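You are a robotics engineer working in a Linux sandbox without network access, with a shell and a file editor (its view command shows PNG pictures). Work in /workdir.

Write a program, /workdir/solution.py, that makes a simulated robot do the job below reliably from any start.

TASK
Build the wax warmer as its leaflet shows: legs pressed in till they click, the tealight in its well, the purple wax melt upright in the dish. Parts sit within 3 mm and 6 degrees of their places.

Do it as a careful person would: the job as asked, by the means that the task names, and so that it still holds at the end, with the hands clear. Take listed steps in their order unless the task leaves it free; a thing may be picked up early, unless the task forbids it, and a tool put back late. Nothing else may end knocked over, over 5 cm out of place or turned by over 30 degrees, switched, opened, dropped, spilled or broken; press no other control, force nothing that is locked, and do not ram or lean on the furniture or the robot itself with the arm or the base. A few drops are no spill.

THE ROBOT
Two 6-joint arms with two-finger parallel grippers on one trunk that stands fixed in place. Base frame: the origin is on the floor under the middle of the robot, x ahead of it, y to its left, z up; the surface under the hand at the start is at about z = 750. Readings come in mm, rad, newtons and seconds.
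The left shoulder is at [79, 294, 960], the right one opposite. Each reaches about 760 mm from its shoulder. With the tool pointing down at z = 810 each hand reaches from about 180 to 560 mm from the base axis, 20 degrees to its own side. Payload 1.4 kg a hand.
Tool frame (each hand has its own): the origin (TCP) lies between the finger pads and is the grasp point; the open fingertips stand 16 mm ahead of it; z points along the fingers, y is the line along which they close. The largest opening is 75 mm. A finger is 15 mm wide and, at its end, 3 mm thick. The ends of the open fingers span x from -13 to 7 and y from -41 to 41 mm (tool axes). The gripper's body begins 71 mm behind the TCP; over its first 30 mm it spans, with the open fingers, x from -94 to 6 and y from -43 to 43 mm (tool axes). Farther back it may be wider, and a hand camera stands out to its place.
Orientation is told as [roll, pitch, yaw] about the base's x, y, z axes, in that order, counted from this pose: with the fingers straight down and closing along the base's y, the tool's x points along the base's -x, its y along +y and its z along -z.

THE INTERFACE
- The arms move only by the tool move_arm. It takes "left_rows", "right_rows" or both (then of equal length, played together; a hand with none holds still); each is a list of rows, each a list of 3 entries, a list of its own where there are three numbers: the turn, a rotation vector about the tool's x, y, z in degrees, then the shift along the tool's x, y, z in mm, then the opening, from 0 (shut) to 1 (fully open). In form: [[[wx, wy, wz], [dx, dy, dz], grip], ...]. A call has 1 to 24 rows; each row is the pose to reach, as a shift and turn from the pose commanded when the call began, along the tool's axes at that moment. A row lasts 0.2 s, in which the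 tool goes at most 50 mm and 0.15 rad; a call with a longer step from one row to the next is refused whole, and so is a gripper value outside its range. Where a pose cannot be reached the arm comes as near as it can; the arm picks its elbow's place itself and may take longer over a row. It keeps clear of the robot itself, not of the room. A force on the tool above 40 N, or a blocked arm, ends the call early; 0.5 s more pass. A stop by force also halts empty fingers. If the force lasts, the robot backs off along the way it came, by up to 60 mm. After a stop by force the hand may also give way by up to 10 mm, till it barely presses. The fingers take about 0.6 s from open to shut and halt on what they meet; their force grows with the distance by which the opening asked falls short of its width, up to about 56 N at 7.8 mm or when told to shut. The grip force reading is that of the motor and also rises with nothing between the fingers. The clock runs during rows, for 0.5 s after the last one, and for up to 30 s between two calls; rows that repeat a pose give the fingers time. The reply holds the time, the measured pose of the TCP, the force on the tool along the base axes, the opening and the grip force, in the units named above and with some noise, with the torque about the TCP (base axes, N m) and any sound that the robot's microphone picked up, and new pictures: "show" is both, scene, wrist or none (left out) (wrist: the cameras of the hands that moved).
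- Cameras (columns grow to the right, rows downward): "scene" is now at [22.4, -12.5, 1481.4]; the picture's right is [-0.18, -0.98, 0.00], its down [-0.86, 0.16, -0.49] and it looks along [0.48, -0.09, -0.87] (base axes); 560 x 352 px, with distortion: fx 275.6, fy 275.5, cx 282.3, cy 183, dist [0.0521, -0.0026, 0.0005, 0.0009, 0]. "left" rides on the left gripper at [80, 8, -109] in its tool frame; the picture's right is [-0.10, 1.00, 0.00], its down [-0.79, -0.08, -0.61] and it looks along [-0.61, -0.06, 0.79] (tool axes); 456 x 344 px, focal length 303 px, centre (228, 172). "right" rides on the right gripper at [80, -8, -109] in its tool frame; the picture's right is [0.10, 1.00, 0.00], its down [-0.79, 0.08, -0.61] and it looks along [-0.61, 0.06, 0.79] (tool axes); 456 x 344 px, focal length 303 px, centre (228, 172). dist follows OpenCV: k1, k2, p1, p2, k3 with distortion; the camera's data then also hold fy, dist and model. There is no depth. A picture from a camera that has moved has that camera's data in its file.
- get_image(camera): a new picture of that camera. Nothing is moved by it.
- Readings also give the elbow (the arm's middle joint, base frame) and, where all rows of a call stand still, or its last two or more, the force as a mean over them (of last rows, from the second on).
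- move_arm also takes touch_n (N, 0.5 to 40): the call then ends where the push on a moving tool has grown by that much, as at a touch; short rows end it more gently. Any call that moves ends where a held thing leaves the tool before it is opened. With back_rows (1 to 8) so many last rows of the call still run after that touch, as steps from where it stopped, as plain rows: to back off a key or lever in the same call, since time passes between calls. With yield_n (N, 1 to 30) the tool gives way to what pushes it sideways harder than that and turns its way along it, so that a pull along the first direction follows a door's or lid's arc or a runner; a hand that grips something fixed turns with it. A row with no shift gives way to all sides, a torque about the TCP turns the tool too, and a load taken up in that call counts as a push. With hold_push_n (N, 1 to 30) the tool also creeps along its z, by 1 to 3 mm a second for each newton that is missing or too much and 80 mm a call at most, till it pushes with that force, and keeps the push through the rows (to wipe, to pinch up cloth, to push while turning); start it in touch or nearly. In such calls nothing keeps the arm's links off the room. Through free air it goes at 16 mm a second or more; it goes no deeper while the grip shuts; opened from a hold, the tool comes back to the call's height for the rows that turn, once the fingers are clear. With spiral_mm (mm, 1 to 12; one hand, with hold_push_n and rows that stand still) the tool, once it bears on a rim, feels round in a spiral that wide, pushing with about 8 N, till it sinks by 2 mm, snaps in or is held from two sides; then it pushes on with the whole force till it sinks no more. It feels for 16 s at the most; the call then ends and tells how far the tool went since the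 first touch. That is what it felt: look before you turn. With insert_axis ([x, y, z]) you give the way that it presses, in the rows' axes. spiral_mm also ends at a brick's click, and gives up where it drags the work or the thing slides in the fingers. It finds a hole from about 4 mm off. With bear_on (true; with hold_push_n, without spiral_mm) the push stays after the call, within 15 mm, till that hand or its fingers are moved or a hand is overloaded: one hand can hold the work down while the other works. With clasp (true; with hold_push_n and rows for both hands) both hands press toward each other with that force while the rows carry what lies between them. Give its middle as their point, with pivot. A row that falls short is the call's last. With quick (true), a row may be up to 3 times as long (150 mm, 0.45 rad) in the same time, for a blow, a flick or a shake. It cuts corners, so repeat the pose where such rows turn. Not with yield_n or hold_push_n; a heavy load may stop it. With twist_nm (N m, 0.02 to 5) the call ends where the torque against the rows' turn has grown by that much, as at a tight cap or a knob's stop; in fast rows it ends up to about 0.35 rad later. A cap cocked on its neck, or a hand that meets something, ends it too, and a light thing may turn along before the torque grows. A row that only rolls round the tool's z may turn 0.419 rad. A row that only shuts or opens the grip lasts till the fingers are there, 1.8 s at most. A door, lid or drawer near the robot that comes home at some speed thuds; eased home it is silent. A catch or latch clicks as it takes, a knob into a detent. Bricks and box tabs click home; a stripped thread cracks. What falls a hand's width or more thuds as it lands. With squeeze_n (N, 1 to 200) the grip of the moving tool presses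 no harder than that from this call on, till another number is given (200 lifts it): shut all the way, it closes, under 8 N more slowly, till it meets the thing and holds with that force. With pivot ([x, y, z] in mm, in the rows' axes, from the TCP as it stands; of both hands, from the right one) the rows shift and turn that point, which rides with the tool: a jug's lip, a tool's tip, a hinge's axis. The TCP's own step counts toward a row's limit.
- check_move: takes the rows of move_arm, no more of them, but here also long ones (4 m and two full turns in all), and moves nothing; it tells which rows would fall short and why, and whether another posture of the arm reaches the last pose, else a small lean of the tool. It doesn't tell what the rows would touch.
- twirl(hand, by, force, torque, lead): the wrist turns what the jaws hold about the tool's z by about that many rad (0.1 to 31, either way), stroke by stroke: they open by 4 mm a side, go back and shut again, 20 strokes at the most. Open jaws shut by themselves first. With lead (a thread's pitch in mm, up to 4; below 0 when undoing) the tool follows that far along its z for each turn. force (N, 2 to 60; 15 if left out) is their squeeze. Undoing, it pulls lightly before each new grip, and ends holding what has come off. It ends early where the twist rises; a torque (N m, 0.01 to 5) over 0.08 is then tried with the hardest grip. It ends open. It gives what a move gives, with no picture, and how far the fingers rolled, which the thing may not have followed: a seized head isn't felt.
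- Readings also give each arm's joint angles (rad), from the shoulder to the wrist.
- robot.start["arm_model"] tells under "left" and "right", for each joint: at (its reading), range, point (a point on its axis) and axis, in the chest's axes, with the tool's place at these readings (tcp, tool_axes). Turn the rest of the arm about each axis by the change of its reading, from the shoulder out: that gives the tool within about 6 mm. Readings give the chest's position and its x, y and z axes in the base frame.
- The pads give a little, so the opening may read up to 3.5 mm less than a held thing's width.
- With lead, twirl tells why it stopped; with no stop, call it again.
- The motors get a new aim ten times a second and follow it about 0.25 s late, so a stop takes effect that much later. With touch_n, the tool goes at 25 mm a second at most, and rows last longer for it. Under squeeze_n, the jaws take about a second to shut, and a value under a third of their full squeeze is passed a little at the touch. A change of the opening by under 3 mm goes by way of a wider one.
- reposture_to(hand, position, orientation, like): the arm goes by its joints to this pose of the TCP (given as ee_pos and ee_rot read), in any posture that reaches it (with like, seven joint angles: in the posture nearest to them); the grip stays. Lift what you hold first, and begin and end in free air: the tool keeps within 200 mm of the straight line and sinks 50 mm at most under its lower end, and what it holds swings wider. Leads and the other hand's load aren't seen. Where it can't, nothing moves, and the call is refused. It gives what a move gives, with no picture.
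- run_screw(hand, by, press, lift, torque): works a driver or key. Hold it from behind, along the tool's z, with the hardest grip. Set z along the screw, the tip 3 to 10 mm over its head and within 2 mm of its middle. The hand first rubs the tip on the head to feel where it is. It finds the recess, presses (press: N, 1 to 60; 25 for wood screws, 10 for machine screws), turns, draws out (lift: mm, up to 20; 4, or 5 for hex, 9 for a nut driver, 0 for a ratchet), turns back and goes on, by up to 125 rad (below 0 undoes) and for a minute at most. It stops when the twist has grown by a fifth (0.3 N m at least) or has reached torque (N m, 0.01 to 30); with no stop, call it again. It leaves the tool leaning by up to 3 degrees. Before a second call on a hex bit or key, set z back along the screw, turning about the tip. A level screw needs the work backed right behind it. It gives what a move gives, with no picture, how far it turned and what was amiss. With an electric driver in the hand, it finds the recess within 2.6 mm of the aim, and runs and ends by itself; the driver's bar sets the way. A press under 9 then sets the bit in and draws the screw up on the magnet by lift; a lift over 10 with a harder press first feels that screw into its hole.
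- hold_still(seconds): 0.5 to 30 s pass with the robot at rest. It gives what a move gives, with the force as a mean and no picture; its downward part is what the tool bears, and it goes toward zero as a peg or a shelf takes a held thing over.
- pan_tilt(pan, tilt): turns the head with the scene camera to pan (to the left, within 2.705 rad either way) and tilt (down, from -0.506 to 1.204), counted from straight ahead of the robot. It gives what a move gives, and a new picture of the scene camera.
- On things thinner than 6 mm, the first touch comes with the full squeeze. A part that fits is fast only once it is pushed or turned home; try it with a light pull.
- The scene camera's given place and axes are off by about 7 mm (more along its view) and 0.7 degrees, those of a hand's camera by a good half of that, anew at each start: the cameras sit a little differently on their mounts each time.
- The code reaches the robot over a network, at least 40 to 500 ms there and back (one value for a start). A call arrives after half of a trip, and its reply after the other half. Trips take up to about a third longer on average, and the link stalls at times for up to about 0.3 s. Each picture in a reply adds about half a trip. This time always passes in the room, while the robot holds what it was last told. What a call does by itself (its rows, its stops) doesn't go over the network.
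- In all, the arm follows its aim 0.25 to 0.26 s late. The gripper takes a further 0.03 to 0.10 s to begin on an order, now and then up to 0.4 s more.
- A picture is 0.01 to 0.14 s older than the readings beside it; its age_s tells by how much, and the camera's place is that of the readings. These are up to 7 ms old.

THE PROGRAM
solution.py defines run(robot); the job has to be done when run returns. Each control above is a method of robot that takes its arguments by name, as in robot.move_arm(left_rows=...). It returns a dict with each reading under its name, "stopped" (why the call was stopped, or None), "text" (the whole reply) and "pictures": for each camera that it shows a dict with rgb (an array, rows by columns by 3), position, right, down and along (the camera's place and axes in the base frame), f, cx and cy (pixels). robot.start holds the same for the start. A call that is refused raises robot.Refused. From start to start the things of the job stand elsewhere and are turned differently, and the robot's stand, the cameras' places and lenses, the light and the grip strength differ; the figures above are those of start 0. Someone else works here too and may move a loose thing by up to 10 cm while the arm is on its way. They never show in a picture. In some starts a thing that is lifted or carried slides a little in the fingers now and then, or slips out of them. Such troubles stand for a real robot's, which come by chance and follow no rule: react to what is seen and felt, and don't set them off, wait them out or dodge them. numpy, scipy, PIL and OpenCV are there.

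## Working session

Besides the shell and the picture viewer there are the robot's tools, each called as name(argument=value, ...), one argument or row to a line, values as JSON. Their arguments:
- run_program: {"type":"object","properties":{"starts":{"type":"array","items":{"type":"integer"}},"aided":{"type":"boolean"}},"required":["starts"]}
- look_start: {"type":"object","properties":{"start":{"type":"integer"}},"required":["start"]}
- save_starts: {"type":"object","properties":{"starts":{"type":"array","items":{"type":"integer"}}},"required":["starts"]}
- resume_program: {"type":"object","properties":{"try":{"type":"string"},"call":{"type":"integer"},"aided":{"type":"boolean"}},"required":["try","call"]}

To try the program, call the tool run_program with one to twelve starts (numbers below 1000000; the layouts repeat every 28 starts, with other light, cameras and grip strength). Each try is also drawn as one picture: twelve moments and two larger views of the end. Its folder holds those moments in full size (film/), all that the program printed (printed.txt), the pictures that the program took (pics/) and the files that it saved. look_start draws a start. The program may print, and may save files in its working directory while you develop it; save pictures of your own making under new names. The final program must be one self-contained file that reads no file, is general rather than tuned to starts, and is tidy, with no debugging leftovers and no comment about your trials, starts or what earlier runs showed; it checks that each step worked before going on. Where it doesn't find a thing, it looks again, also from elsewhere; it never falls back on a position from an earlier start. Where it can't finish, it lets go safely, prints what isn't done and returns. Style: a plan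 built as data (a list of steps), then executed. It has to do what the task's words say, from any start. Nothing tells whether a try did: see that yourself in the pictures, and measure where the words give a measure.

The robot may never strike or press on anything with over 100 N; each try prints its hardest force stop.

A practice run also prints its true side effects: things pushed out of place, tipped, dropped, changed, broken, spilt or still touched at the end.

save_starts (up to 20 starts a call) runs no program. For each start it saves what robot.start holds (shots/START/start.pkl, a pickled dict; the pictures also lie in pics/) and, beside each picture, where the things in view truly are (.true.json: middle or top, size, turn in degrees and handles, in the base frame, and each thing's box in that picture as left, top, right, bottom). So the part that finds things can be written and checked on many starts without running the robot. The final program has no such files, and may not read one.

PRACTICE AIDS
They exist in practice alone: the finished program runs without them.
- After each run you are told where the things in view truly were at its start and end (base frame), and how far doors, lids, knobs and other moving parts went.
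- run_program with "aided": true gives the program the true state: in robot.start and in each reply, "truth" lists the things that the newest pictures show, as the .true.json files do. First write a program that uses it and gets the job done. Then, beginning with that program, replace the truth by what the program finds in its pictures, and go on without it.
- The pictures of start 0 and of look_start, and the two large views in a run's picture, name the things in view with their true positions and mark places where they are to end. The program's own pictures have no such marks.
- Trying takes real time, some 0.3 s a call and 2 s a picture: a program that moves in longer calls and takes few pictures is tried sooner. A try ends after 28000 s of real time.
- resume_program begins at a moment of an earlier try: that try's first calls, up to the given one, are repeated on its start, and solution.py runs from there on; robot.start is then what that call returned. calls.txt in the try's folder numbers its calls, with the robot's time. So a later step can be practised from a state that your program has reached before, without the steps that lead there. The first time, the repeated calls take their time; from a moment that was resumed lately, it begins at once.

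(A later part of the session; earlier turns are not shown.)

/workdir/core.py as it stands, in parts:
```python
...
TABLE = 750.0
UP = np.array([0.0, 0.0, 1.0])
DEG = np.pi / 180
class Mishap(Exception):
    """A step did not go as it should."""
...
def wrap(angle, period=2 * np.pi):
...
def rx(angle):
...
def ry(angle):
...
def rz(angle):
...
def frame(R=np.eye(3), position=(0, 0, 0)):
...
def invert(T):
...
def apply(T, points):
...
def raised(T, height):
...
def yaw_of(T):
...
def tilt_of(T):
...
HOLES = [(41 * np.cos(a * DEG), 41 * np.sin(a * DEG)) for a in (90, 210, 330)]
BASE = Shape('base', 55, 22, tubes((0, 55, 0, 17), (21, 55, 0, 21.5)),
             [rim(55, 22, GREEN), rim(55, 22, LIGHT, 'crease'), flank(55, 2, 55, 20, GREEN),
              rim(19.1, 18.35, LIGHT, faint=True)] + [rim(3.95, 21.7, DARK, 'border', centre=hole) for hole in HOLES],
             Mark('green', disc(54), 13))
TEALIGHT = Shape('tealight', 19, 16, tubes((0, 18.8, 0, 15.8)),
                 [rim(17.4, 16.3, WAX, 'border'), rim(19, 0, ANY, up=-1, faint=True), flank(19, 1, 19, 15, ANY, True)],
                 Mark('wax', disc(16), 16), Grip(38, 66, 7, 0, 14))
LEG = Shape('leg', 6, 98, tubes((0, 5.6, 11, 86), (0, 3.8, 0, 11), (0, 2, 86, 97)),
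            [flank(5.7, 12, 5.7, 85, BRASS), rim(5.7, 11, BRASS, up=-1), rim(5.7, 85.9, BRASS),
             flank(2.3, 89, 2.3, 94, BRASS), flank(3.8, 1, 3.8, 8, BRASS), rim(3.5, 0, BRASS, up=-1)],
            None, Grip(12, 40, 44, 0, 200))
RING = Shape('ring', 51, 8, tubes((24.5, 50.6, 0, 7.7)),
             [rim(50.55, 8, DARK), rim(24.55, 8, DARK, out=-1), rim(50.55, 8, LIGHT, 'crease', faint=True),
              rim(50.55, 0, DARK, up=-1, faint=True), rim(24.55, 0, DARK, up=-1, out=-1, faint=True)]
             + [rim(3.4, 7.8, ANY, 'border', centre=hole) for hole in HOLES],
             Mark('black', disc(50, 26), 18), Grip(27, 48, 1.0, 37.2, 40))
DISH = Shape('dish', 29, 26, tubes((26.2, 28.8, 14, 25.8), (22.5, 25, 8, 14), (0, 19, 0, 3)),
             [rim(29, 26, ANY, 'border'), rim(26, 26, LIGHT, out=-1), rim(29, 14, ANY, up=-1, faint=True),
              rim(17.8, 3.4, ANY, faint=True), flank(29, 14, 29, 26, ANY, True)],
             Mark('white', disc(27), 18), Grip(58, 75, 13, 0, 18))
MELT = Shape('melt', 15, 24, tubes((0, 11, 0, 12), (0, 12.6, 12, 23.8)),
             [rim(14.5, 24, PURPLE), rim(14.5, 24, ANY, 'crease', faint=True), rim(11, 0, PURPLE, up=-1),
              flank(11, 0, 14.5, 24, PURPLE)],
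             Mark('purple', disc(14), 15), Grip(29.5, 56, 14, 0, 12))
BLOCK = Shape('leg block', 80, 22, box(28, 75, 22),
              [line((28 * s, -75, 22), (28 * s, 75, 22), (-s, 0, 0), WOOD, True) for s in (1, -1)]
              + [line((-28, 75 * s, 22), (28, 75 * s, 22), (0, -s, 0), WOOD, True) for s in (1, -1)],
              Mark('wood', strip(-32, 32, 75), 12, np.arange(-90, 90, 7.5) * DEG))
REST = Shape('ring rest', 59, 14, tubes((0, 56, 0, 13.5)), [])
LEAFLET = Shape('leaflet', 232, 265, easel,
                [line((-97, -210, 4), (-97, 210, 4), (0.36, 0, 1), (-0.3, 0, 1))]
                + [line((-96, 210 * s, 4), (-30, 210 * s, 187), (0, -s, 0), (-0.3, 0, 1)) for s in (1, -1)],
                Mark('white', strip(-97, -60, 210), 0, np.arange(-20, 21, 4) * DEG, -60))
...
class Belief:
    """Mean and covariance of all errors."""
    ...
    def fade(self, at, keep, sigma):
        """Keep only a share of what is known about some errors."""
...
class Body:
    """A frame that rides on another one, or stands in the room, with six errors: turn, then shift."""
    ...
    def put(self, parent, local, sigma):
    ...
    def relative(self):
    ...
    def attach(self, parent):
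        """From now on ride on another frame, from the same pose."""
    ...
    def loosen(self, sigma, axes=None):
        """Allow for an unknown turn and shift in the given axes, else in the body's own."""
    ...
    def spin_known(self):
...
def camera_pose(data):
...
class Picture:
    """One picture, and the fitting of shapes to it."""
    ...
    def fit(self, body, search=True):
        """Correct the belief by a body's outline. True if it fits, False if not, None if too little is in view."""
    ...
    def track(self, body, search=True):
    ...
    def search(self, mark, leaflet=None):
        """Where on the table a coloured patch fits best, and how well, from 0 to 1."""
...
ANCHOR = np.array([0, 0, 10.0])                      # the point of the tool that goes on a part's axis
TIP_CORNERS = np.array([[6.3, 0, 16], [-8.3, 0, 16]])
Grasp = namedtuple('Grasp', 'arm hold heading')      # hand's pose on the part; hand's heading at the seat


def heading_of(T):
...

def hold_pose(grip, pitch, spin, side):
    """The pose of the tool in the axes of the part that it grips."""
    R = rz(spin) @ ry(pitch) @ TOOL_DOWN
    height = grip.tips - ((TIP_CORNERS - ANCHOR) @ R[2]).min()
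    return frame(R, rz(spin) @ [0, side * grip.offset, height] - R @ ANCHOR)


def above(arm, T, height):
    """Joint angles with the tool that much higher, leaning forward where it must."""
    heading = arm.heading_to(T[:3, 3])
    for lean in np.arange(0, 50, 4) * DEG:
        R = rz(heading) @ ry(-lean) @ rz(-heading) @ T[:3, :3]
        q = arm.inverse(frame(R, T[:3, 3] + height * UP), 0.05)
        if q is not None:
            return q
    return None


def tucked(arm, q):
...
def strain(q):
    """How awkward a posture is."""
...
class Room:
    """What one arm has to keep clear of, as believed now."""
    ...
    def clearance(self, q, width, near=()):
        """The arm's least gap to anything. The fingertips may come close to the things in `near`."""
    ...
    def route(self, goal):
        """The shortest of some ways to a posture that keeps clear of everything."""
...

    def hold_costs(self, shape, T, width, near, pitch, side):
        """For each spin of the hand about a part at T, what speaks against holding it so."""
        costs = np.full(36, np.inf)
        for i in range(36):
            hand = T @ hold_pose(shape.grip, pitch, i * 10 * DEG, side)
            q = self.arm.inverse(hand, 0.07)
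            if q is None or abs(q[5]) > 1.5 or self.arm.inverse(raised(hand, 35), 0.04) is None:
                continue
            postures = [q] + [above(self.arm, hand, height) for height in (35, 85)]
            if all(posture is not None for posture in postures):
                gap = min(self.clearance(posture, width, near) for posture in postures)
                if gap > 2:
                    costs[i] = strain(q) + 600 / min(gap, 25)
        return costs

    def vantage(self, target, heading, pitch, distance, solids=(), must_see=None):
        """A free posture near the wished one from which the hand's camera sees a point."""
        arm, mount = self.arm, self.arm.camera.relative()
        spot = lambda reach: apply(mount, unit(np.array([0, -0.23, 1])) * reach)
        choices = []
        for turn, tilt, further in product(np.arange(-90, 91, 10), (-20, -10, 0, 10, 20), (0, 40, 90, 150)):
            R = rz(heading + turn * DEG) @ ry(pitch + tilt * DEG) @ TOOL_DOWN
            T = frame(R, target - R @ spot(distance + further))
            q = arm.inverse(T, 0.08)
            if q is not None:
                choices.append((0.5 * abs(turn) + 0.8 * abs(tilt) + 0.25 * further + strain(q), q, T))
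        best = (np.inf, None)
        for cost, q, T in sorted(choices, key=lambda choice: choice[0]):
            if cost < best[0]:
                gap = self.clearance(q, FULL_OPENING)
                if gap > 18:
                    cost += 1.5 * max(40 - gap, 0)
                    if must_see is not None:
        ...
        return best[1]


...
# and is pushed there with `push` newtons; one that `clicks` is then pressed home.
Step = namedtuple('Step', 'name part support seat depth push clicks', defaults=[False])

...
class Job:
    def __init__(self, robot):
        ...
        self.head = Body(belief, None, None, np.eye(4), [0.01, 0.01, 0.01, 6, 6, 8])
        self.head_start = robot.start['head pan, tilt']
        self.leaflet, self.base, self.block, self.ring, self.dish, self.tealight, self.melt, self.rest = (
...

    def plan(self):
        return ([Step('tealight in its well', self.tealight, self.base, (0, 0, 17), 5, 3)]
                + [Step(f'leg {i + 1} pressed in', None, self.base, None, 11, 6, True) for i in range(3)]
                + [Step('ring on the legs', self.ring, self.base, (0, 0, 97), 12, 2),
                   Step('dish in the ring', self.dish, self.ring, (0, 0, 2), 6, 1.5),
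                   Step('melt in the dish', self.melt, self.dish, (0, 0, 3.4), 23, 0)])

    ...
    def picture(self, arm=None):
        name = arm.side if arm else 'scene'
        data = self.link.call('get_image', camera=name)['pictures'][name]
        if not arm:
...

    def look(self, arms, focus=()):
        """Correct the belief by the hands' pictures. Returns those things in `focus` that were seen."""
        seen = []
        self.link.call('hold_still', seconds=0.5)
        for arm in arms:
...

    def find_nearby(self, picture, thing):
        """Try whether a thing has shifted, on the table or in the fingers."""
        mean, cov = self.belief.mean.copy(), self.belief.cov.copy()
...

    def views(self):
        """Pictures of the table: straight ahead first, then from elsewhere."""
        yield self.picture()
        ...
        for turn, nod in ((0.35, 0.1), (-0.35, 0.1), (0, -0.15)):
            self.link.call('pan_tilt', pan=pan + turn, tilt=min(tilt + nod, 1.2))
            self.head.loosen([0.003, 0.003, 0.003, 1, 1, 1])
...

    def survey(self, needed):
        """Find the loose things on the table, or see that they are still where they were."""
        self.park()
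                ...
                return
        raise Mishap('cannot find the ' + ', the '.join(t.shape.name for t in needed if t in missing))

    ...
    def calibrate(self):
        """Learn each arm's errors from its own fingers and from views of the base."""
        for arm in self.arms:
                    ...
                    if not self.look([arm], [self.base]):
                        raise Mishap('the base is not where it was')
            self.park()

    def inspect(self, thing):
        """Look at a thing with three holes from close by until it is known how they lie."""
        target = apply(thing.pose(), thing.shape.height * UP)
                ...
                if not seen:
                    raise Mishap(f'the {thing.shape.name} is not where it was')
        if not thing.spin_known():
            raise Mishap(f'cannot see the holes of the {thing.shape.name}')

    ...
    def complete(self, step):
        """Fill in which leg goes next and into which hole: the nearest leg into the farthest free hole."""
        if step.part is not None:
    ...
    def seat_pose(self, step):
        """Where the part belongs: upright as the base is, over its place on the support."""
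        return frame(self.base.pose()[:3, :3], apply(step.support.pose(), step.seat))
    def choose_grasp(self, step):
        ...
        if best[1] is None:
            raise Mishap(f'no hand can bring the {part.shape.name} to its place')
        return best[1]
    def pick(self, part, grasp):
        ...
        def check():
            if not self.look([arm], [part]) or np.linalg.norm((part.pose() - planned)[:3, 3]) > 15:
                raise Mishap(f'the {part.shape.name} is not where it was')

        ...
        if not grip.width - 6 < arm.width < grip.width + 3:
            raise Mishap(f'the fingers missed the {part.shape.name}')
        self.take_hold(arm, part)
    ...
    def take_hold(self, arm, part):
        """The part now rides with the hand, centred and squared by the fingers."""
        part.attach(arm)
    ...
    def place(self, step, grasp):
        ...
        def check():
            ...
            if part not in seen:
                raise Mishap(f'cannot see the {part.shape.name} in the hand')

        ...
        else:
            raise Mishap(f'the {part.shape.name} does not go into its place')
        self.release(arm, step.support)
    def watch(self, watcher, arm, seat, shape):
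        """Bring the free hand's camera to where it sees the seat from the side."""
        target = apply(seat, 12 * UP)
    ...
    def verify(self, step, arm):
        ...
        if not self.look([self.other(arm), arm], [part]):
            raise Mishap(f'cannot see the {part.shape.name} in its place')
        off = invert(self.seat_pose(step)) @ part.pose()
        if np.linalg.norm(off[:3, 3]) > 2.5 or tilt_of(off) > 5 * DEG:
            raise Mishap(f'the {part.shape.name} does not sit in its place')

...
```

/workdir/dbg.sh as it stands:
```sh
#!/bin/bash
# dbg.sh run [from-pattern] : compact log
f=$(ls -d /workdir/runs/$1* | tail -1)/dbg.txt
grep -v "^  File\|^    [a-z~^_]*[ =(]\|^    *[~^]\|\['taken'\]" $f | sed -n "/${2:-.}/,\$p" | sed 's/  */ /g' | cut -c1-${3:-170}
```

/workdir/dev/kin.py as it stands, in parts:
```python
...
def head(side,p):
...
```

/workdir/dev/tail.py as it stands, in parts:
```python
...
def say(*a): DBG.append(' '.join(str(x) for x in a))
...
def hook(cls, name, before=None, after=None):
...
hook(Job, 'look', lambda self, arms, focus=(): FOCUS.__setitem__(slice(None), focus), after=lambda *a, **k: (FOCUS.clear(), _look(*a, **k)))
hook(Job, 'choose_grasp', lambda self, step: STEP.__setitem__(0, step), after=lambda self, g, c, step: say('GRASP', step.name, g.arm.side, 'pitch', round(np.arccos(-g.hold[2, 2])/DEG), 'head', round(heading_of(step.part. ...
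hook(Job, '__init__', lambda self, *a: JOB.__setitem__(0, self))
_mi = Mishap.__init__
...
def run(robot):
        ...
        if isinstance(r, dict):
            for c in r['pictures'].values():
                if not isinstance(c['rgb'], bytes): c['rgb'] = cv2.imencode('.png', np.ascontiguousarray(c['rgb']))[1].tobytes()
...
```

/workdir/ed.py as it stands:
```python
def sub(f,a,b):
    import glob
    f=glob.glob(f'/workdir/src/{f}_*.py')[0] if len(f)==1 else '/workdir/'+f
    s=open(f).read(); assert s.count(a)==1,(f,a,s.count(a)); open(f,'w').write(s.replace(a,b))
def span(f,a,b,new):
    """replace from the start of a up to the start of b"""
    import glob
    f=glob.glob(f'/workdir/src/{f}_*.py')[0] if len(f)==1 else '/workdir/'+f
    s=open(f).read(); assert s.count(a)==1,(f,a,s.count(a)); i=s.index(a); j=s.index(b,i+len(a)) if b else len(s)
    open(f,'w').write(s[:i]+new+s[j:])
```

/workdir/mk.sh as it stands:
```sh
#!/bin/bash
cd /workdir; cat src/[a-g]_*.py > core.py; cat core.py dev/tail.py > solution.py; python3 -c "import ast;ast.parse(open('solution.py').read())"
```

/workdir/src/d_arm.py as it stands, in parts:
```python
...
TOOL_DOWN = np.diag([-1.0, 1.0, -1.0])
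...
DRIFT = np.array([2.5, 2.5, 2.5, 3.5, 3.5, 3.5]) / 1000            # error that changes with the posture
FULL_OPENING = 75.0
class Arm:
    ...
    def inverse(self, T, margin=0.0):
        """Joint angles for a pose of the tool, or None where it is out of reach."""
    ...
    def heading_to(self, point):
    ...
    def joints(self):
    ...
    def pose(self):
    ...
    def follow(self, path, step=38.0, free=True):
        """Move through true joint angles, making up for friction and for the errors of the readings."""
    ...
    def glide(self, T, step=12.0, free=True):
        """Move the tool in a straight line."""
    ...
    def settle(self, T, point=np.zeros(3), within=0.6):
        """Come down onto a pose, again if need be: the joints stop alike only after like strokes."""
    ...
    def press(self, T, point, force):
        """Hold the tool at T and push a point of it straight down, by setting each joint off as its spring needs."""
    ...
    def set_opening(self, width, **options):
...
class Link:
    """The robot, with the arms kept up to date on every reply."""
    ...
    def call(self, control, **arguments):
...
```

```bash
cd /workdir && cp -r src src_v1 && python3 - <<'E'
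from ed import *
span('f', "    def hold_costs(", "    def vantage(", '''    def hold_costs(self, T, hold, spins, width, near):
        """For each spin of the hand about a part at T, what speaks against holding it so."""
        costs = np.full(len(spins), np.inf)
        for i, spin in enumerate(spins):
            hand = T @ frame(rz(spin)) @ hold
            q = self.arm.inverse(hand, 0.07)
            if q is None or abs(q[5]) > 1.5 or self.arm.inverse(raised(hand, 35), 0.04) is None:
                continue
            postures = [q] + [above(self.arm, hand, height) for height in (35, 85)]
            if all(posture is not None for posture in postures):
                gap = min(self.clearance(posture, width, near) for posture in postures)
                if gap > 2:
                    costs[i] = strain(q) + 600 / min(gap, 25)
        return costs

''')
sub('f', """Grasp = namedtuple('Grasp', 'arm hold heading')      # hand's pose on the part; hand's heading at the seat
""", """SPINS = np.arange(0, 360, 10) * DEG
""")
span('f', "def hold_pose(", "def above(", '''def hold_pose(grip, pitch, side):
    """The pose of the tool in the axes of the part that it grips."""
    R = ry(pitch) @ TOOL_DOWN
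    height = grip.tips - ((TIP_CORNERS - ANCHOR) @ R[2]).min()
    return frame(R, [0, side * grip.offset, height] - R @ ANCHOR)


''')
E
cat > src/g_job.py <<'E'
# ---------------------------------------------------------------- the job

# The part goes to `seat` in the support's axes, sinking `depth` from where it could first touch,
# and is pushed there with `push` newtons; one that `clicks` is then pressed home.
Step = namedtuple('Step', 'name part support seat depth push clicks', defaults=[False])

STANDING = np.array([0.002, 0.002, 0, 15, 15, 0.3])
ATTEMPTS = 6


class Job:
    def __init__(self, robot):
        self.belief = belief = Belief()
        self.link = Link(robot, belief)
        self.arms = self.link.arms
        self.head = Body(belief, None, None, np.eye(4), [0.01, 0.01, 0.01, 6, 6, 8])
        self.head_start = robot.start['head pan, tilt']
        self.marked = [Body(belief, shape) for shape in (LEAFLET, BASE, BLOCK, RING, DISH, TEALIGHT, MELT)]
        self.leaflet, self.base, self.block, self.ring, self.dish, self.tealight, self.melt = self.marked
        self.legs = [Body(belief, LEG, self.block, frame(position=(0, y, 11)), [0.012, 0.012, 0, 1, 1, 0.4])
                     for y in (-50, 0, 50)]
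        self.rest = Body(belief, REST, self.ring, frame(position=(0, 0, -14)))
        self.mounted = []

    def plan(self):
        return ([Step('tealight in its well', self.tealight, self.base, (0, 0, 17), 5, 3)]
                + [Step(f'leg {i + 1} pressed in', None, self.base, None, 11, 6, True) for i in range(3)]
                + [Step('ring on the legs', self.ring, self.base, (0, 0, 97), 12, 2),
                   Step('dish in the ring', self.dish, self.ring, (0, 0, 2), 6, 1.5),
                   Step('melt in the dish', self.melt, self.dish, (0, 0, 3.4), 23, 0)])

    def things(self):
        return [thing for thing in self.marked[1:] + self.legs + [self.leaflet, self.rest] if thing.known]

    def other(self, arm):
        return self.arms[1 - self.arms.index(arm)]

    def room(self, arm):
        return Room(arm, self.other(arm), self.things(), self.leaflet)

    # moving about

    def travel(self, arm, goal):
        if abs(goal - arm.joints()).max() > 0.06:
            arm.follow(self.room(arm).route(goal))

    def park(self):
        for arm in sorted(self.arms, key=lambda arm: arm.held is not None):
            if abs(arm.park - arm.joints()).max() > 0.2:
                self.travel(arm, tucked(arm, arm.joints()))
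                self.travel(arm, arm.park)

    # looking

    def picture(self, arm=None):
        name = arm.side if arm else 'scene'
        data = self.link.call('get_image', camera=name)['pictures'][name]
        if not arm:
            self.head.local = camera_pose(data)
        return Picture(data, arm.camera if arm else self.head, self.things() + self.arms)

    def look(self, arms, focus=()):
        """Correct the belief by the hands' pictures. Returns those things in `focus` that were seen."""
        seen = []
        self.link.call('hold_still', seconds=0.5)
        for arm in arms:
            picture = self.picture(arm)
            for thing in sorted(self.things(), key=lambda thing: thing not in focus):
                if thing.shape.edges and thing is not self.leaflet:
                    fits = picture.track(thing)
                    if fits is False and thing in focus and thing not in seen:
                        fits = self.find_nearby(picture, thing)
                    if fits and thing in focus:
                        seen.append(thing)
        return seen

    def find_nearby(self, picture, thing):
        """Try whether a thing has shifted, on the table or in the fingers."""
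        mean, cov = self.belief.mean.copy(), self.belief.cov.copy()
        if isinstance(thing.parent, Arm):
            thing.loosen([0.01, 0.15, 0.03, 5, 0.3, 6], thing.parent.pose())
        elif thing.parent is None:
            thing.loosen([0, 0, 0.3 * (thing in (self.base, self.ring, self.block)), 10, 10, 0])
        else:
            thing.loosen([0.1, 0.1, 0, 4, 4, 4])
        if picture.track(thing):
            return True
        self.belief.mean, self.belief.cov = mean, cov
        return False

    def views(self):
        """Pictures of the table: straight ahead first, then from elsewhere."""
        yield self.picture()
        pan, tilt = self.head_start
        for turn, nod in ((0.35, 0.1), (-0.35, 0.1), (0, -0.15)):
            self.link.call('pan_tilt', pan=pan + turn, tilt=min(tilt + nod, 1.2))
            self.head.loosen([0.003, 0.003, 0.003, 1, 1, 1])
            yield self.picture()
        self.link.call('pan_tilt', pan=pan, tilt=tilt)
        for arm, swing in product(self.arms, (0.0, 0.5)):
            self.travel(arm, np.r_[swing, arm.park[1:]])
            yield self.picture(arm)
            self.park()

    def survey(self, needed):
        """Find the loose things on the table, or see that they are still where they were."""
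        self.park()
        missing = [thing for thing in self.marked if thing.parent is None]
        for picture in self.views():
            missing = [thing for thing in missing if not self.locate(picture, thing)]
            if not any(thing in missing for thing in needed):
                return
        raise Mishap('cannot find the ' + ', the '.join(t.shape.name for t in needed if t in missing))

    def locate(self, picture, thing):
        if thing.known and (thing is self.leaflet or picture.fit(thing)):
            return True
        if not (self.leaflet.known or thing is self.leaflet):
            return False
        score, T = picture.search(thing.shape.mark, self.leaflet if self.leaflet.known else None)
        if score < 0.4:
            return False
        moved = not thing.known or np.linalg.norm((T - thing.pose())[:2, 3]) > 10
        if moved:
            sigma = STANDING.copy()
            if thing in (self.base, self.ring):
                sigma[2] = 1.0
            elif thing in (self.block, self.leaflet):
                sigma[2] = 0.06
            if thing.known:
                T = T @ frame(rz(wrap(yaw_of(thing.pose()) - yaw_of(T), np.pi if thing is self.block else 2 * np.pi)
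                                 * (thing is not self.block)))
            if thing is self.ring:
                T, sigma[5] = raised(T, 14), 5 if thing.known else 0.5
            thing.put(None, T, sigma)
            picture.solids = self.things() + self.arms
            picture.track(thing, search=False)
        return True

    def calibrate(self):
        """Learn each arm's errors from its own fingers and from views of the base."""
        for arm in self.arms:
            target = apply(self.base.pose(), 15 * UP)
            for turn, pitch, distance in ((0, -15, 300), (30, -35, 260), (-30, -20, 240)):
                q = self.room(arm).vantage(target, arm.heading_to(target) + turn * DEG, pitch * DEG, distance)
                if q is not None:
                    self.travel(arm, q)
                    if not self.look([arm], [self.base]):
                        raise Mishap('the base is not where it was')
            self.park()

    def inspect(self, thing):
        """Look at a thing with three holes from close by until it is known how they lie."""
        target = apply(thing.pose(), thing.shape.height * UP)
        arms = sorted(self.arms, key=lambda arm: abs(np.linalg.norm(target - arm.shoulder) - 420))
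        for arm, distance in product([arm for arm in arms if not arm.held], (220, 190)):
            if thing.spin_known():
                return
            q = self.room(arm).vantage(target, arm.heading_to(target), -12 * DEG, distance)
            if q is not None:
                self.travel(arm, q)
                seen = self.look([arm], [thing])
                self.park()
                if not seen:
                    raise Mishap(f'the {thing.shape.name} is not where it was')
        if not thing.spin_known():
            raise Mishap(f'cannot see the holes of the {thing.shape.name}')

    # taking a part

    def complete(self, step):
        """Fill in which leg goes next and into which hole: the nearest leg into the farthest free hole."""
        if step.part is not None:
            return step
        away = lambda point: np.linalg.norm(point - [0, 0, TABLE])
        taken = [leg.relative()[:2, 3] for leg in self.legs if leg in self.mounted]
        holes = [(*hole, 11) for hole in HOLES if all(np.linalg.norm(at - hole) > 20 for at in taken)]
        leg = min((leg for leg in self.legs if leg not in self.mounted and leg.known),
                  key=lambda leg: (leg.parent is self.block, away(leg.pose()[:3, 3])), default=None)
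        if leg is None:
            raise Mishap('cannot find a leg')
        return step._replace(part=leg, seat=max(holes, key=lambda hole: away(apply(self.base.pose(), hole))))

    def seat_pose(self, step):
        """Where the part belongs: upright as the base is, over its place on the support."""
        return frame(self.base.pose()[:3, :3], apply(step.support.pose(), step.seat))

    def offset(self, step):
        return (step.part.pose() - self.seat_pose(step))[:3, 3]

    def choose_grasp(self, step):
        """The arm, and its pose on the part, that suit both taking and placing it best."""
        part, grip, best = step.part, step.part.shape.grip, (np.inf, None)
        start, seat = part.pose(), self.seat_pose(step)
        beside = (part, self.rest) if part is self.ring else (part,)
        for arm in self.arms:
            room = self.room(arm)
            for pitch, side in product(np.arange(-15, -61, -5), (1, -1) if grip.offset else (1,)):
                hold, extra = hold_pose(grip, pitch * DEG, side), 0.7 * abs(pitch + 24) + 1.5 * max(-pitch - 35, 0)
                if extra + 48 > best[0]:
                    continue
                picks = room.hold_costs(start, hold, SPINS, grip.opening, beside)
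                if np.isinf(picks).all():
                    continue
                places = room.hold_costs(seat, hold, SPINS, grip.width + 12, (part, step.support))
                costs = picks + extra + (np.tile(places.reshape(3, -1).min(0), 3) if part is self.ring else places.min())
                if costs.min() < best[0]:
                    best = (costs.min(), (arm, frame(rz(SPINS[costs.argmin()])) @ hold))
        if best[1] is None:
            raise Mishap(f'no hand can bring the {part.shape.name} to its place')
        return best[1]

    def pick(self, part, arm, hold):
        grip, planned = part.shape.grip, part.pose()
        hand = lambda: part.pose() @ hold

        def check():
            if not self.look([arm], [part]) or np.linalg.norm((part.pose() - planned)[:3, 3]) > 15:
                raise Mishap(f'the {part.shape.name} is not where it was')

        arm.set_opening(grip.opening)
        self.travel(arm, above(arm, hand(), 85))
        check()
        arm.glide(raised(hand(), 33), 20)
        check()
        arm.settle(raised(hand(), 20), ANCHOR, 1.0)
        check()
        arm.glide(hand(), 6.0, free=False)
        check()
        arm.set_opening(0, squeeze_n=grip.squeeze)
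        if not grip.width - 6 < arm.width < grip.width + 3:
            raise Mishap(f'the fingers missed the {part.shape.name}')
        if self.rest.parent is part:
            self.rest.attach(None)
        self.take_hold(arm, part)
        arm.glide(raised(arm.pose(), 32))
        self.check_hold(arm)

    def take_hold(self, arm, part):
        """The part now rides with the hand, centred and squared by the fingers."""
        part.attach(arm)
        T, grip = part.relative(), part.shape.grip
        anchor = apply(invert(T), ANCHOR)
        R = rx(np.arctan2(T[1, 2], T[2, 2]) if T[2, 2] > 0 else np.arctan2(-T[1, 2], -T[2, 2])) @ T[:3, :3]
        point = apply(T, anchor[2] * UP)
        point[1] = np.sign(point[1]) * grip.offset
        part.put(arm, frame(R, point - R @ (anchor[2] * UP)), np.zeros(6))
        part.loosen([0.03 if grip.offset else 0.008, 0.025, 0.03 if grip.offset else 0.0, 1.2, 0.5, 1.2], arm.pose())
        arm.held = part
        self.belief.fade(arm.drift, 0.8, DRIFT)

    def check_hold(self, arm):
        part = arm.held
        if arm.width < part.shape.grip.width - 7:
            arm.held = part.parent = part.local = None
            raise Mishap(f'the {part.shape.name} slipped out of the fingers')

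    # placing a part

    def place(self, step, arm):
        part, seat = step.part, self.seat_pose(step)
        spins = SPINS[::12] if part is self.ring else SPINS
        costs = self.room(arm).hold_costs(seat, invert(part.relative()), spins, arm.width + 12, (part, step.support))
        if np.isinf(costs).all():
            raise Mishap(f'cannot bring the {part.shape.name} to its place as it is held')

        def hand(gap):
            return raised(self.seat_pose(step) @ frame(rz(spins[costs.argmin()])) @ invert(part.relative()), gap)

        self.travel(arm, above(arm, hand(0), step.depth + 25))
        self.check_hold(arm)
        self.watch(arm, seat, part.shape)
        self.check_carry(arm)
        for _ in range(4):
            arm.glide(hand(step.depth + 10))
            for _ in range(3):
                arm.settle(hand(step.depth + 3), part.relative()[:3, 3])
                self.check_carry(arm)
                if np.linalg.norm(self.offset(step)[:2]) < 0.8:
                    break
            self.sink(step, arm)
            self.check_carry(arm)
            if self.offset(step)[2] < 2.2:
                return self.release(arm, step.support)
        raise Mishap(f'the {part.shape.name} does not go into its place')

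    def watch(self, arm, seat, shape):
        """Bring the free hand's camera to where it sees the seat from the side."""
        watcher, target = self.other(arm), apply(seat, 12 * UP)
        across = heading_of(arm.pose()) - watcher.sign * 75 * DEG
        must_see = apply(seat, [(0, 0, z) for z in (shape.height if shape.height < 30 else 14, 28, 40)])
        solids = [thing for thing in self.things() if thing is not arm.held]
        q = self.room(watcher).vantage(target, across, -20 * DEG, 245, solids, must_see)
        if q is not None:
            watcher.set_opening(FULL_OPENING)
            self.travel(watcher, q)

    def check_carry(self, arm):
        """See where the held part is, and where the base is."""
        part = arm.held
        part.loosen([0.002, 0.01, 0.003, 0.5, 0.05, 0.6], arm.pose())
        seen = self.look([self.other(arm), arm], [self.base, part])
        self.check_hold(arm)
        if self.base not in seen:
            raise Mishap('the base is not where it was')
        if part not in seen:
            raise Mishap(f'cannot see the {part.shape.name} in the hand')

    def sink(self, step, arm):
        """Lower the part straight into its seat, press it if it has entered and is to click, and ease off."""
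        level, foot = raised(arm.pose(), -self.offset(step)[2]), step.part.relative()[:3, 3]
        short = lambda: max(self.offset(step)[2], 0)
        arm.glide(raised(level, step.depth - 5 if step.clicks else -1), 3.0, free=False)
        arm.press(raised(level, max(short() - 3, -1)), foot, step.push)
        if step.clicks and short() < step.depth - 1.2:
            for force in (9, 12, 15, 18, 22, 26, 30):
                reply = arm.press(raised(level, max(short() - 2, 0)), foot, force)
                if 'heard' in reply or reply['stopped']:
                    break
        arm.press(raised(level, short() - 1), foot, 0)

    def release(self, arm, support):
        part, arm.held = arm.held, None
        part.attach(support)
        arm.set_opening(min(part.shape.grip.width + (8 if part is self.melt else 14), FULL_OPENING))
        top = apply(part.pose(), part.shape.height * UP)[2]
        arm.glide(raised(arm.pose(), 14), 6.0)
        arm.follow([above(arm, arm.pose(), top + 40 - arm.pose()[2, 3])], 15.0)

    def verify(self, step, arm):
        part = step.part
        part.loosen([0.03, 0.03, 0, 1.0, 1.0, 1.0])
        if not self.look([self.other(arm), arm], [part]):
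            raise Mishap(f'cannot see the {part.shape.name} in its place')
        off = invert(self.seat_pose(step)) @ part.pose()
        if np.linalg.norm(off[:3, 3]) > 2.5 or tilt_of(off) > 5 * DEG:
            raise Mishap(f'the {part.shape.name} does not sit in its place')

    # the whole

    def mount(self, step):
        self.survey([self.base, step.part or self.block])
        self.inspect(self.base)
        step = self.complete(step)
        if not isinstance(step.part.parent, Arm):
            if step.part is self.ring:
                self.inspect(self.ring)
            self.pick(step.part, *self.choose_grasp(step))
        arm = step.part.parent
        self.place(step, arm)
        self.verify(step, arm)
        self.mounted.append(step.part)

    def prepare(self):
        self.survey(self.marked)
        self.calibrate()

    def back_off(self):
        """Take the hands straight up from whatever they were at."""
        for arm in self.arms:
            if arm.grip == 0 and not arm.held:
                arm.set_opening(min(arm.width + 14, FULL_OPENING))
            if self.room(arm).clearance(arm.joints(), arm.width) < 25 or arm.pose()[2, 3] < TABLE + 110:
                lifts = [above(arm, arm.pose(), height) for height in (15, 35, 70)]
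                arm.follow([q for q in lifts if q is not None] or [arm.joints()], 15.0)

    def persist(self, action, *arguments):
        """Try a step until it works; the last mishap is passed on."""
        for attempt in range(ATTEMPTS):
            try:
                if attempt:
                    self.back_off()
                return action(*arguments)
            except Mishap as mishap:
                if attempt == ATTEMPTS - 1:
                    raise
                print(f'{mishap}; trying again')

    def build(self):
        for arm in self.arms:
            Picture(self.link.robot.start['pictures'][arm.side], arm.camera, []).fit(arm)
        self.persist(self.prepare)
        for step in self.plan():
            self.persist(self.mount, step)
        self.park()


def run(robot):
    Job(robot).build()
E
python3 - <<'E'
import sys; sys.path.insert(0,'/workdir')
from ed import *
span('dev/tail.py', "hook(Job, 'choose_grasp'", "hook(Job, '__init__'", """hook(Job, 'choose_grasp', lambda self, step: STEP.__setitem__(0, step), after=lambda self, g, c, step: say('GRASP', step.name, g[0].side, 'pitch', round(np.arccos(-g[1][2, 2])/DEG), 'head', round(heading_of(step.part.pose() @ g[1])/DEG), f'cpu {time.process_time():.0f}'))
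hook(Job, 'place', lambda self, step, arm: STEP.__setitem__(0, step))
""")
E
./mk.sh
```

```text
(no output)
```

run_program(
  starts=[0],
  aided=true,
)

```text
start 0: the program ran to its end; ended at 587 s after 300 calls; force stops 0; side effects: none; picture: runs/017_start0/film.png
truly, at the start (base frame, mm): warmer base middle [543.0, 8.0, 761.0], turned -145.0 degrees; beeswax tealight middle [374.0, -13.0, 758.0], turned 112.0 degrees; dish ring middle [370.0, 161.0, 768.0], turned -54.0 degrees; warmer dish middle [356.0, -364.0, 763.0], turned -20.0 degrees; wax melt middle [328.0, -123.0, 762.0], turned -17.0 degrees; warmer leg middle [520.0, 250.0, 810.0], turned 82.0 degrees; warmer leg middle [514.0, 201.0, 810.0], turned 82.0 degrees; warmer leg middle [507.0, 151.0, 810.0], turned 82.0 degrees; ring rest middle [370.0, 161.0, 757.0], turned -74.0 degrees; leg block middle [514.0, 201.0, 761.0], turned -98.0 degrees; wax warmer leaflet middle [523.0, -305.0, 883.0], turned -90.0 degrees
truly, at the end (base frame, mm): warmer base middle [544.0, 8.0, 761.0], turned -145.0 degrees; beeswax tealight middle [543.0, 9.0, 775.0], turned 140.0 degrees; dish ring middle [370.0, 161.0, 768.0], turned -54.0 degrees; warmer dish middle [356.0, -364.0, 763.0], turned -20.0 degrees; wax melt middle [328.0, -123.0, 762.0], turned -17.0 degrees; warmer leg middle [520.0, 250.0, 810.0], turned 81.0 degrees; warmer leg middle [561.0, 46.0, 810.0], turned 65.0 degrees; warmer leg middle [567.0, -25.0, 810.0], turned 35.0 degrees; leg block middle [512.0, 201.0, 761.0], turned -99.0 degrees; ring rest middle [370.0, 161.0, 757.0], turned -74.0 degrees; mould tube middle [262.0, -777.0, 809.0], turned 90.0 degrees; mould tube middle [318.0, -777.0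, 809.0], turned 90.0 degrees; mould tube middle [262.0, -833.0, 809.0], turned 90.0 degrees; mould tube middle [318.0, -833.0, 809.0], turned 90.0 degrees; tube block middle [290.0, -805.0, 761.0], turned -90.0 degrees; thumb nut middle [170.0, -830.0, 758.0], turned 90.0 degrees
the right arm was stopped: stopped in row 8 (right hand): the held thing left the tool; the commanded pose is now the measured one; trying again
the tealight slipped out of the fingers; trying again
the left arm was stopped: stopped in row 4 (left hand): the arm was blocked; the commanded pose is now the measured one; trying again
the leg is not where it was; trying again
the leg is not where it was; trying again
the leg is not where it was; trying again
the leg is not where it was; trying again
the leg is not where it was; trying again
he {part.shape.name} is not where it was')
<run_path>.Mishap: the leg is not where it was
```

```bash
cd /workdir && ./dbg.sh 017 "GRASP" 150 | head -230
```

```text
GRASP tealight in its well right pitch 30 head 40 cpu 14
pick cpu 14
 #31 r n2 p [ 191.8 -525.1 1053.8] F [-1 0 0] w 66.0 
 #32 r n24 p [371.3 -16. 889.3] F [1 0 0] w 66.0 
 #33 r n2 p [370.5 -15.6 852.4] F [0 0 1] w 66.0 
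 pic #35 r teali(36 100 d0.7)
 #36 r n4 p [369.9 -17.9 803.9] F [-1 0 1] w 66.0 
 pic #38 r teali(64 100 d1.2)
 #39 r n3 p [373.2 -18.6 791.2] F [1 0 1] w 66.0 
 #40 r n5 p [371.9 -17.9 790.4] F [-2 0 0] w 66.0 
 pic #42 r teali(70 100 d1.0)
 #43 r n5 p [371.9 -18.6 770.9] F [-1 1 1] w 66.0 
 pic #45 r teali(74 100 d0.8) leg b!(13 54 d0.0)
 #46 r n2 p [370.6 -19.1 769.6] F [1 0 0] w 37.0 
 #47 r n5 p [370.7 -19.4 802.4] F [ 0 0 -1] w 37.0 
place cpu 16
 #48 r n9 p [469.9 3.8 841.9] F [ 2 2 -1] w 18.2 stopped in row 8 (right hand): the held thing left the tool; the commanded pose is now the measured o
MISHAP the right arm was stopped: stopped in row 8 (right hand): the held thing left the tool; the commanded pose is now the measured one
 #49 r n7 p [469.8 4.3 917.3] F [ 0 -1 0] w 0.2 
survey cpu 16
 #50 r n11 p [ 266.3 -141.6 1057.2] F [0 0 1] w 0.2 
 #51 r n21 p [ 200.4 -527.7 1052.7] F [0 1 0] w 0.2 
 pic #52 s base(80 100 d0.1) leg b(12 92 d0.1) ring(92 95 d0.2) dish(38 95 d0.1) melt(15 100 d0.0)
inspect cpu 16
place cpu 16
 #53 r n24 p [ 410.6 -70.9 1034.8] F [-3 -2 -1] w 0.2 
 #54 r n12 p [534.6 4.8 821.4] F [ 2 2 -1] w 0.2 
MISHAP the tealight slipped out of the fingers
 #55 r n2 p [535.1 5.3 822.6] F [0 0 0] w 14.4 
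 #56 r n7 p [536.5 5.7 896. ] F [0 0 0] w 14.4 
survey cpu 19
 #57 r n20 p [ 276.6 -153.5 1056.6] F [0 0 1] w 14.4 
 #58 r n20 p [ 198.8 -527.9 1053.2] F [0 0 0] w 14.4 
 pic #59 s base(80 100 d0.0) leg b(12 100 d0.1) ring(92 92 d0.2) dish(38 95 d0.1) [wax 1.00] teali(16 79 d2.4) melt(15 100 d0.0)
inspect cpu 20
GRASP tealight in its well left pitch 30 head -40 cpu 21
pick cpu 21
 #60 l n2 p [ 185.3 523.6 1054.6] F [ 0 -1 0] w 65.9 
 #61 l n24 p [384.2 -15.5 953.4] F [ 2 -1 1] w 65.9 
 #62 l n5 p [378.3 -12.2 853. ] F [0 0 1] w 65.9 
 pic #64 l teali(25 100 d1.6)
 #65 l n4 p [375.8 -10.2 805.5] F [1 0 0] w 65.9 
 pic #67 l teali(68 100 d0.7)
 #68 l n3 p [375.6 -9.3 791.3] F [1 0 0] w 65.9 
 #69 l n6 p [375.9 -11.8 792.1] F [0 0 0] w 65.9 
 #70 l n4 p [376.7 -9. 791.7] F [0 0 0] w 65.9 
 #71 l n5 p [375.8 -12.6 793.1] F [0 0 1] w 65.9 
 pic #73 l teali(72 100 d0.6)
 #74 l n5 p [374.3 -7.2 768.8] F [ 0 -1 -1] w 65.9 
 pic #76 l teali(76 100 d0.8)
 #77 l n2 p [375.5 -9.1 769.1] F [0 1 1] w 37.1 
 #78 l n5 p [376. -8.1 801.1] F [ 1 -2 -1] w 37.1 
place cpu 23
 #79 l n24 p [510.5 7. 862.8] F [2 0 0] w 37.1 
 #80 l n3 p [541.8 9.1 815.9] F [-2 2 0] w 37.1 
watch cpu 24
 #81 r n2 p [ 198.8 -528.1 1053.3] F [0 1 0] w 74.7 
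 #82 r n22 p [ 420.8 -108.9 986.2] F [1 0 0] w 74.7 
 pic #84 r base(78 100 d1.4) leg!(11 0 d0.0) leg!(19 0 d0.0)
 pic #85 l base(104 99 d0.6) teali(91 62 d1.0)
 = off [ 3.2 -2.1 30.6] tilt 0.7 in hand [ 3.9 -0.1 21.8] -30.7
 #86 l n2 p [539.1 12.4 800. ] F [ 1 -1 0] w 37.1 
 #87 l n4 p [539.6 6.5 797.2] F [-2 1 1] w 37.1 
 #88 l n3 p [540.2 10.9 793.9] F [ 0 -1 1] w 37.1 
 #89 l n6 p [539.2 9.4 794.5] F [-1 -1 0] w 37.1 
 #90 l n6 p [539.8 10.2 795.7] F [-1 0 -1] w 37.1 
 pic #92 r base(66 100 d0.2) leg!(19 42 d0.0)
 pic #93 l base(100 97 d0.3) teali(92 65 d0.1)
 = off [ 0.4 -0.1 9.3] tilt 0.5 in hand [ 3.9 -0.1 21.8] -31.2
 #94 l n5 p [541. 10.5 788.7] F [-1 -1 1] w 36.8 
 #95 l n2 p [540.6 10.7 787.8] F [ 0 -1 4] w 36.8 
 #96 l n2 p [541.4 10.4 789.1] F [-1 1 1] w 36.8 
 pic #98 r base(63 100 d0.2) leg!(9 22 d0.0) leg!(17 47 d0.0)
 pic #99 l base(105 87 d0.2) teali(88 59 d0.1)
 = off [ 1.9 -0. 2.7] tilt 0.4 in hand [ 4. -0.2 21.8] -31.4
 #100 l n3 p [538. 11.5 797.7] F [0 0 1] w 36.9 
 #101 l n4 p [540.5 9.6 798. ] F [0 1 0] w 36.9 
 #102 l n4 p [538.3 10.5 793.4] F [0 1 1] w 36.9 
 #103 l n5 p [539.2 11.3 791. ] F [1 1 1] w 36.9 
 #104 l n6 p [539.7 9.8 796.2] F [ 3 -2 1] w 36.9 
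 pic #106 r base(66 100 d0.2) leg!(16 50 d0.0)
 pic #107 l base(102 94 d0.4) teali(88 60 d0.1)
 = off [ 0. -0.6 9. ] tilt 0.1 in hand [ 3.9 -0.1 21.8] -31.5
 #108 l n5 p [540.9 10.5 788.9] F [-1 -1 1] w 36.9 
 #109 l n2 p [540.3 10.4 788.1] F [0 0 5] w 36.9 
 #110 l n2 p [541.3 10.6 789.8] F [ 0 -1 2] w 36.9 
 pic #112 r base(63 100 d0.3)
 pic #113 l base(106 87 d0.5) teali!(88 59 d0.0) teali(72 98 d0.4)
 = off [1.7 0.1 2.4] tilt 2.0 in hand [ 4.3 -0. 22. ] -29.8
 #114 l n2 p [539.2 11.5 802. ] F [-1 1 0] w 36.9 
 #115 l n4 p [539.9 10.2 793.9] F [-3 3 1] w 36.9 
 pic #117 r base(66 100 d0.1) leg!(10 0 d0.0) leg!(23 35 d0.0)
 pic #118 l base(99 92 d0.2) teali(89 80 d0.6)
 = off [0.5 0.1 7. ] tilt 0.5 in hand [ 3.8 -0.1 22.4] -30.2
 #119 l n4 p [541. 10.2 788.7] F [-2 2 2] w 36.9 
 #120 l n2 p [540.5 9.9 788.9] F [1 0 5] w 36.6 
 #121 l n2 p [540.9 9.9 789.8] F [ 1 -1 0] w 36.8 
 pic #123 r base(64 100 d0.1) leg!(12 8 d0.0) leg!(19 42 d0.0)
 pic #124 l base(105 93 d0.2) teali(87 91 d0.2)
 = off [ 1.7 -0.5 2.2] tilt 0.3 in hand [ 3.8 -0.1 22.5] -30.0
release cpu 28
 #125 l n2 p [540.6 9.9 789.4] F [0 0 0] w 51.6 
 #126 l n7 p [542. 9.3 806.2] F [-2 0 0] w 51.6 
 #127 l n2 p [541.5 8.5 825.1] F [ 0 -1 -1] w 51.6 
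verify cpu 28
 pic #129 r teali(33 100 d1.1) leg!(17 0 d0.0)
 pic #130 l teali(93 100 d2.1)
 = off [0.2 0.2 0.1] tilt 0.4
survey cpu 28
 #131 l n14 p [ 280.4 165.4 1054.6] F [0 0 0] w 51.6 
 #132 l n19 p [ 187.1 522.9 1054.8] F [-1 0 0] w 51.6 
 #133 r n7 p [ 287.9 -181.2 1054.1] F [0 0 0] w 74.7 
 #134 r n19 p [ 199.7 -528.5 1051.3] F [ 0 1 -1] w 74.7 
 pic #135 s base(73 100 d0.0) leg b(12 100 d0.1) ring(92 94 d0.1) dish(38 95 d0.1) melt(15 100 d0.0)
inspect cpu 29
GRASP leg 1 pressed in right pitch 40 head 42 cpu 30
pick cpu 30
 #136 r n2 p [ 198.8 -529.3 1051.4] F [ 0 0 -1] w 42.0 
 #137 r n24 p [ 306.9 -53.3 1060. ] F [-2 -2 -2] w 40.0 
 #138 r n13 p [504.9 142.7 921.9] F [-2 -2 0] w 40.0 
 pic #140 r leg(10 100 d0.6)
 #141 r n5 p [505.7 145.3 850.2] F [2 2 0] w 40.0 
 pic #143 r leg(66 100 d2.0)
 #144 r n5 p [507.6 144.1 842.6] F [ 1 0 -1] w 40.0 
 #145 r n7 p [506. 142.8 839.9] F [1 1 0] w 40.0 
 #146 r n7 p [503.7 144. 837.8] F [0 0 0] w 40.0 
 #147 r n5 p [505.7 143. 839.6] F [-2 -2 0] w 40.0 
 pic #149 r leg(67 100 d0.4)
 #150 r n5 p [506.2 144.8 824.8] F [-2 -3 0] w 40.0 
 pic #152 r leg(73 100 d0.2)
 #153 r n2 p [506.6 144.3 825. ] F [-1 0 0] w 10.6 
 #154 r n6 p [505.1 142.1 855.5] F [-1 -1 -1] w 10.6 
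place cpu 34
 #155 r n17 p [566.7 -25.4 860.1] F [-1 -1 0] w 10.6 
watch cpu 35
 #156 l n2 p [ 187. 523.4 1055. ] F [1 0 0] w 74.5 
 #157 l n24 p [ 515.5 262. 1014.9] F [-2 0 -1] w 74.5 
 #158 l n9 p [519.9 120. 906.3] F [ 3 -1 0] w 74.5 
 pic #160 l base(122 98 d2.4) leg(30 77 d0.3)
 pic #161 r base(23 100 d0.3) leg(50 80 d0.7)
 = off [ 2.9 0.9 38.2] tilt 0.5 in hand [36.8 -0.1 52.8] -39.8
 #162 r n3 p [566.1 -29.9 843.1] F [-2 -1 -2] w 10.6 
 #163 r n4 p [565.4 -28. 835.3] F [ 1 -1 0] w 10.6 
 pic #165 l base(116 96 d0.2) leg(29 93 d0.6) dish!(38 40 d0.0)
 pic #166 r base(60 93 d0.9) leg(50 96 d0.3)
 = off [-0.2 0.6 14. ] tilt 0.2 in hand [36.7 -0.2 52.5] -39.8
 #167 r n4 p [565.7 -28. 830.8] F [0 0 1] w 10.6 
 #168 r n4 p [563.9 -26.8 825.5] F [-2 -1 5] w 10.6 
 #169 r n3 p [564.2 -28.3 823.7] F [0 0 9] w 10.6 
 #170 r n2 p [563.6 -28.5 819. ] F [ 1 1 12] w 10.6 ['heard: snap']
 #171 r n8 p [565.5 -27.8 823. ] F [-1 -1 -2] w 10.6 
 pic #173 l base(105 98 d0.5) leg(19 89 d0.3)
 pic #174 r base(57 98 d0.8) leg(38 95 d0.3)
 = off [ 0.1 -0.1 0.8] tilt 0.2 in hand [37.2 -0.2 52.4] -39.9
release cpu 38
 #175 r n2 p [567.2 -27.2 823.1] F [-1 0 -1] w 25.6 
 #176 r n7 p [570.9 -26.5 843.5] F [-1 -2 0] w 25.6 
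 #177 r n5 p [570.8 -26.2 894.3] F [ 0 0 -2] w 25.6 
verify cpu 39
 pic #179 l leg(40 82 d0.6)
 pic #180 r leg(24 100 d0.8)
 = off [ 0.3 -0.6 1.5] tilt 0.1
survey cpu 39
 #181 l n12 p [ 306.7 224.4 1053.9] F [1 0 0] w 74.5 
 #182 l n16 p [ 184. 521.2 1055. ] F [ 0 -1 -2] w 74.5 
 #183 r n19 p [ 278.5 -161.2 1055.8] F [-1 -1 -1] w 25.6 
 #184 r n20 p [ 200. -526. 1049.9] F [ 0 1 -1] w 25.6 
 pic #185 s base(58 100 d0.0) leg b(13 92 d0.0) ring(92 94 d0.0) dish(38 100 d0.1) melt(15 100 d0.0)
inspect cpu 41
GRASP leg 2 pressed in left pitch 35 head -8 cpu 42
pick cpu 42
 #186 l n2 p [ 183.7 521.4 1055. ] F [0 0 0] w 41.7 
 #187 l n24 p [502.3 198.8 914.2] F [-1 0 0] w 40.4 
 #188 l n1 p [514.1 196.1 901.4] F [1 0 0] w 40.4 
 pic #190 l leg(21 100 d2.3)
 #191 l n4 p [511.1 199.9 850.9] F [-1 0 0] w 40.4 
 pic #193 l leg(61 100 d0.4)
 #194 l n2 p [512.6 203.6 840.8] F [0 0 0] w 40.4 
 #195 l n5 p [511.9 202.6 839.4] F [ 2 -1 0] w 40.4 
 #196 l n5 p [511.2 202.5 839.5] F [1 0 0] w 40.4 
 pic #198 l leg(69 99 d1.1)
 #199 l n5 p [510.4 201.7 819.2] F [0 0 1] w 40.4 
 pic #201 l leg(73 100 d0.9)
 #202 l n2 p [509.9 201.1 817.4] F [1 0 0] w 10.8 
 #203 l n5 p [508. 201.2 846.5] F [-1 0 0] w 10.7 
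place cpu 44
 #204 l n24 p [549.3 53.5 866.6] F [ 0 -1 -1] w 10.7 
 #205 l n1 p [555.3 43.6 853.3] F [-2 1 -1] w 10.7 
watch cpu 44
 #206 r n2 p [ 199. -526.2 1049.6] F [-1 0 -1] w 74.7 
 #207 r n22 p [391. -65.4 949.8] F [-1 -1 0] w 74.7 
 pic #209 r base(101 95 d0.4) leg(28 71 d3.3)
 pic #210 l base(52 85 d2.0) leg!(46 48 d0.0)
 = off [-1.8 -1.6 32.7] tilt 0.8 in hand [29.6 -0.4 53.9] -35.3
 #211 l n2 p [555.8 42.6 852.9] F [0 0 4] w 10.7 
 #212 l n3 p [568.7 42.8 851.5] F [-1 -1 7] w 10.7 
 #213 l n5 p [568.6 41.9 850.3] F [-2 1 12] w 10.8 
 #214 l n5 p [567.9 41.4 849.7] F [-4 2 12] w 10.8 
 #215 l n5 p [567.5 41.8 849.1] F [-3 1 14] w 10.8 
 pic #217 r base(101 99 d0.1) leg(29 55 d3.0)
 pic #218 l base(32 81 d5.1) leg!(49 2 d0.0)
 = off [14.6 -7.3 29.5] tilt 3.0 in hand [32.2 -0.8 55. ] -36.1
 #219 l n5 p [566.3 42.3 848.1] F [ 0 -1 15] w 10.8 
 #220 l n5 p [565.3 42.9 847.2] F [ 0 0 18] w 10.8 
 #221 l n4 p [572. 39.5 854.3] F [ 0 0 -1] w 10.8 stopped in row 4 (left hand): the arm was blocked; the commanded pose is now the measured one ['stop
MISHAP the left arm was stopped: stopped in row 4 (left hand): the arm was blocked; the commanded pose is now the measured one
 #222 l n8 p [552.6 48.3 915.7] F [1 0 0] w 10.8 ['stops so far: 1']
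survey cpu 46
 #223 r n7 p [ 269. -146.7 1059.4] F [ 0 0 -1] w 74.7 ['stops so far: 1']
 #224 r n20 p [ 197.8 -528.8 1046.9] F [1 0 1] w 74.7 ['stops so far: 1']
 #225 l n13 p [ 262.3 179.2 1022.2] F [0 0 0] w 10.8 ['stops so far: 1']
 #226 l n19 p [193.4 547. 976.5] F [ 0 0 -2] w 10.8 ['stops so far: 1']
 pic #227 s base(58 100 d0.0) leg b(15 100 d0.0) ring(92 94 d0.0) dish(38 100 d0.1) melt(15 100 d0.0)
inspect cpu 47
place cpu 47
 #228 l n24 p [ 388. 94.7 1131.2] F [-1 1 -2] w 10.8 ['stops so far: 1']
 #229 l n10 p [ 559.8 -16.8 1038.2] F [-3 3 -1] w 10.8 ['stops so far: 1']
watch cpu 49
 #230 r n2 p [ 197.7 -528.8 1046.6] F [0 0 0] w 74.7 ['stops so far: 1']
 #231 r n22 p [ 388.5 -107.1 909.9] F [1 0 1] w 74.7 ['stops so far: 1']
 # 232 hold_still ['stops so far: 1']
 pic #233 r base(82 98 d1.3)
 pic #234 l leg!(49 2 d0.0) leg(66 85 d16.7)
 = off [ 34.3 -58.7 208.5] tilt 25.0 in hand [42.4 0.1 68.2] -34.8
 #235 l n21 p [578.8 38.2 870.3] F [0 0 0] w 10.8 ['stops so far: 1']
 #236 l n7 p [560.8 44. 854. ] F [-1 -1 5] w 10.8 ['stops so far: 1']
 #237 l n6 p [560.2 45.1 853.6] F [-4 1 3] w 10.8 ['stops so far: 1']
 #238 l n6 p [558.5 46. 851.2] F [-2 1 0] w 10.8 ['stops so far: 1']
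 #239 l n6 p [558.5 46.1 850.4] F [-1 0 1] w 10.8 ['stops so far: 1']
 # 240 hold_still ['stops so far: 1']
```

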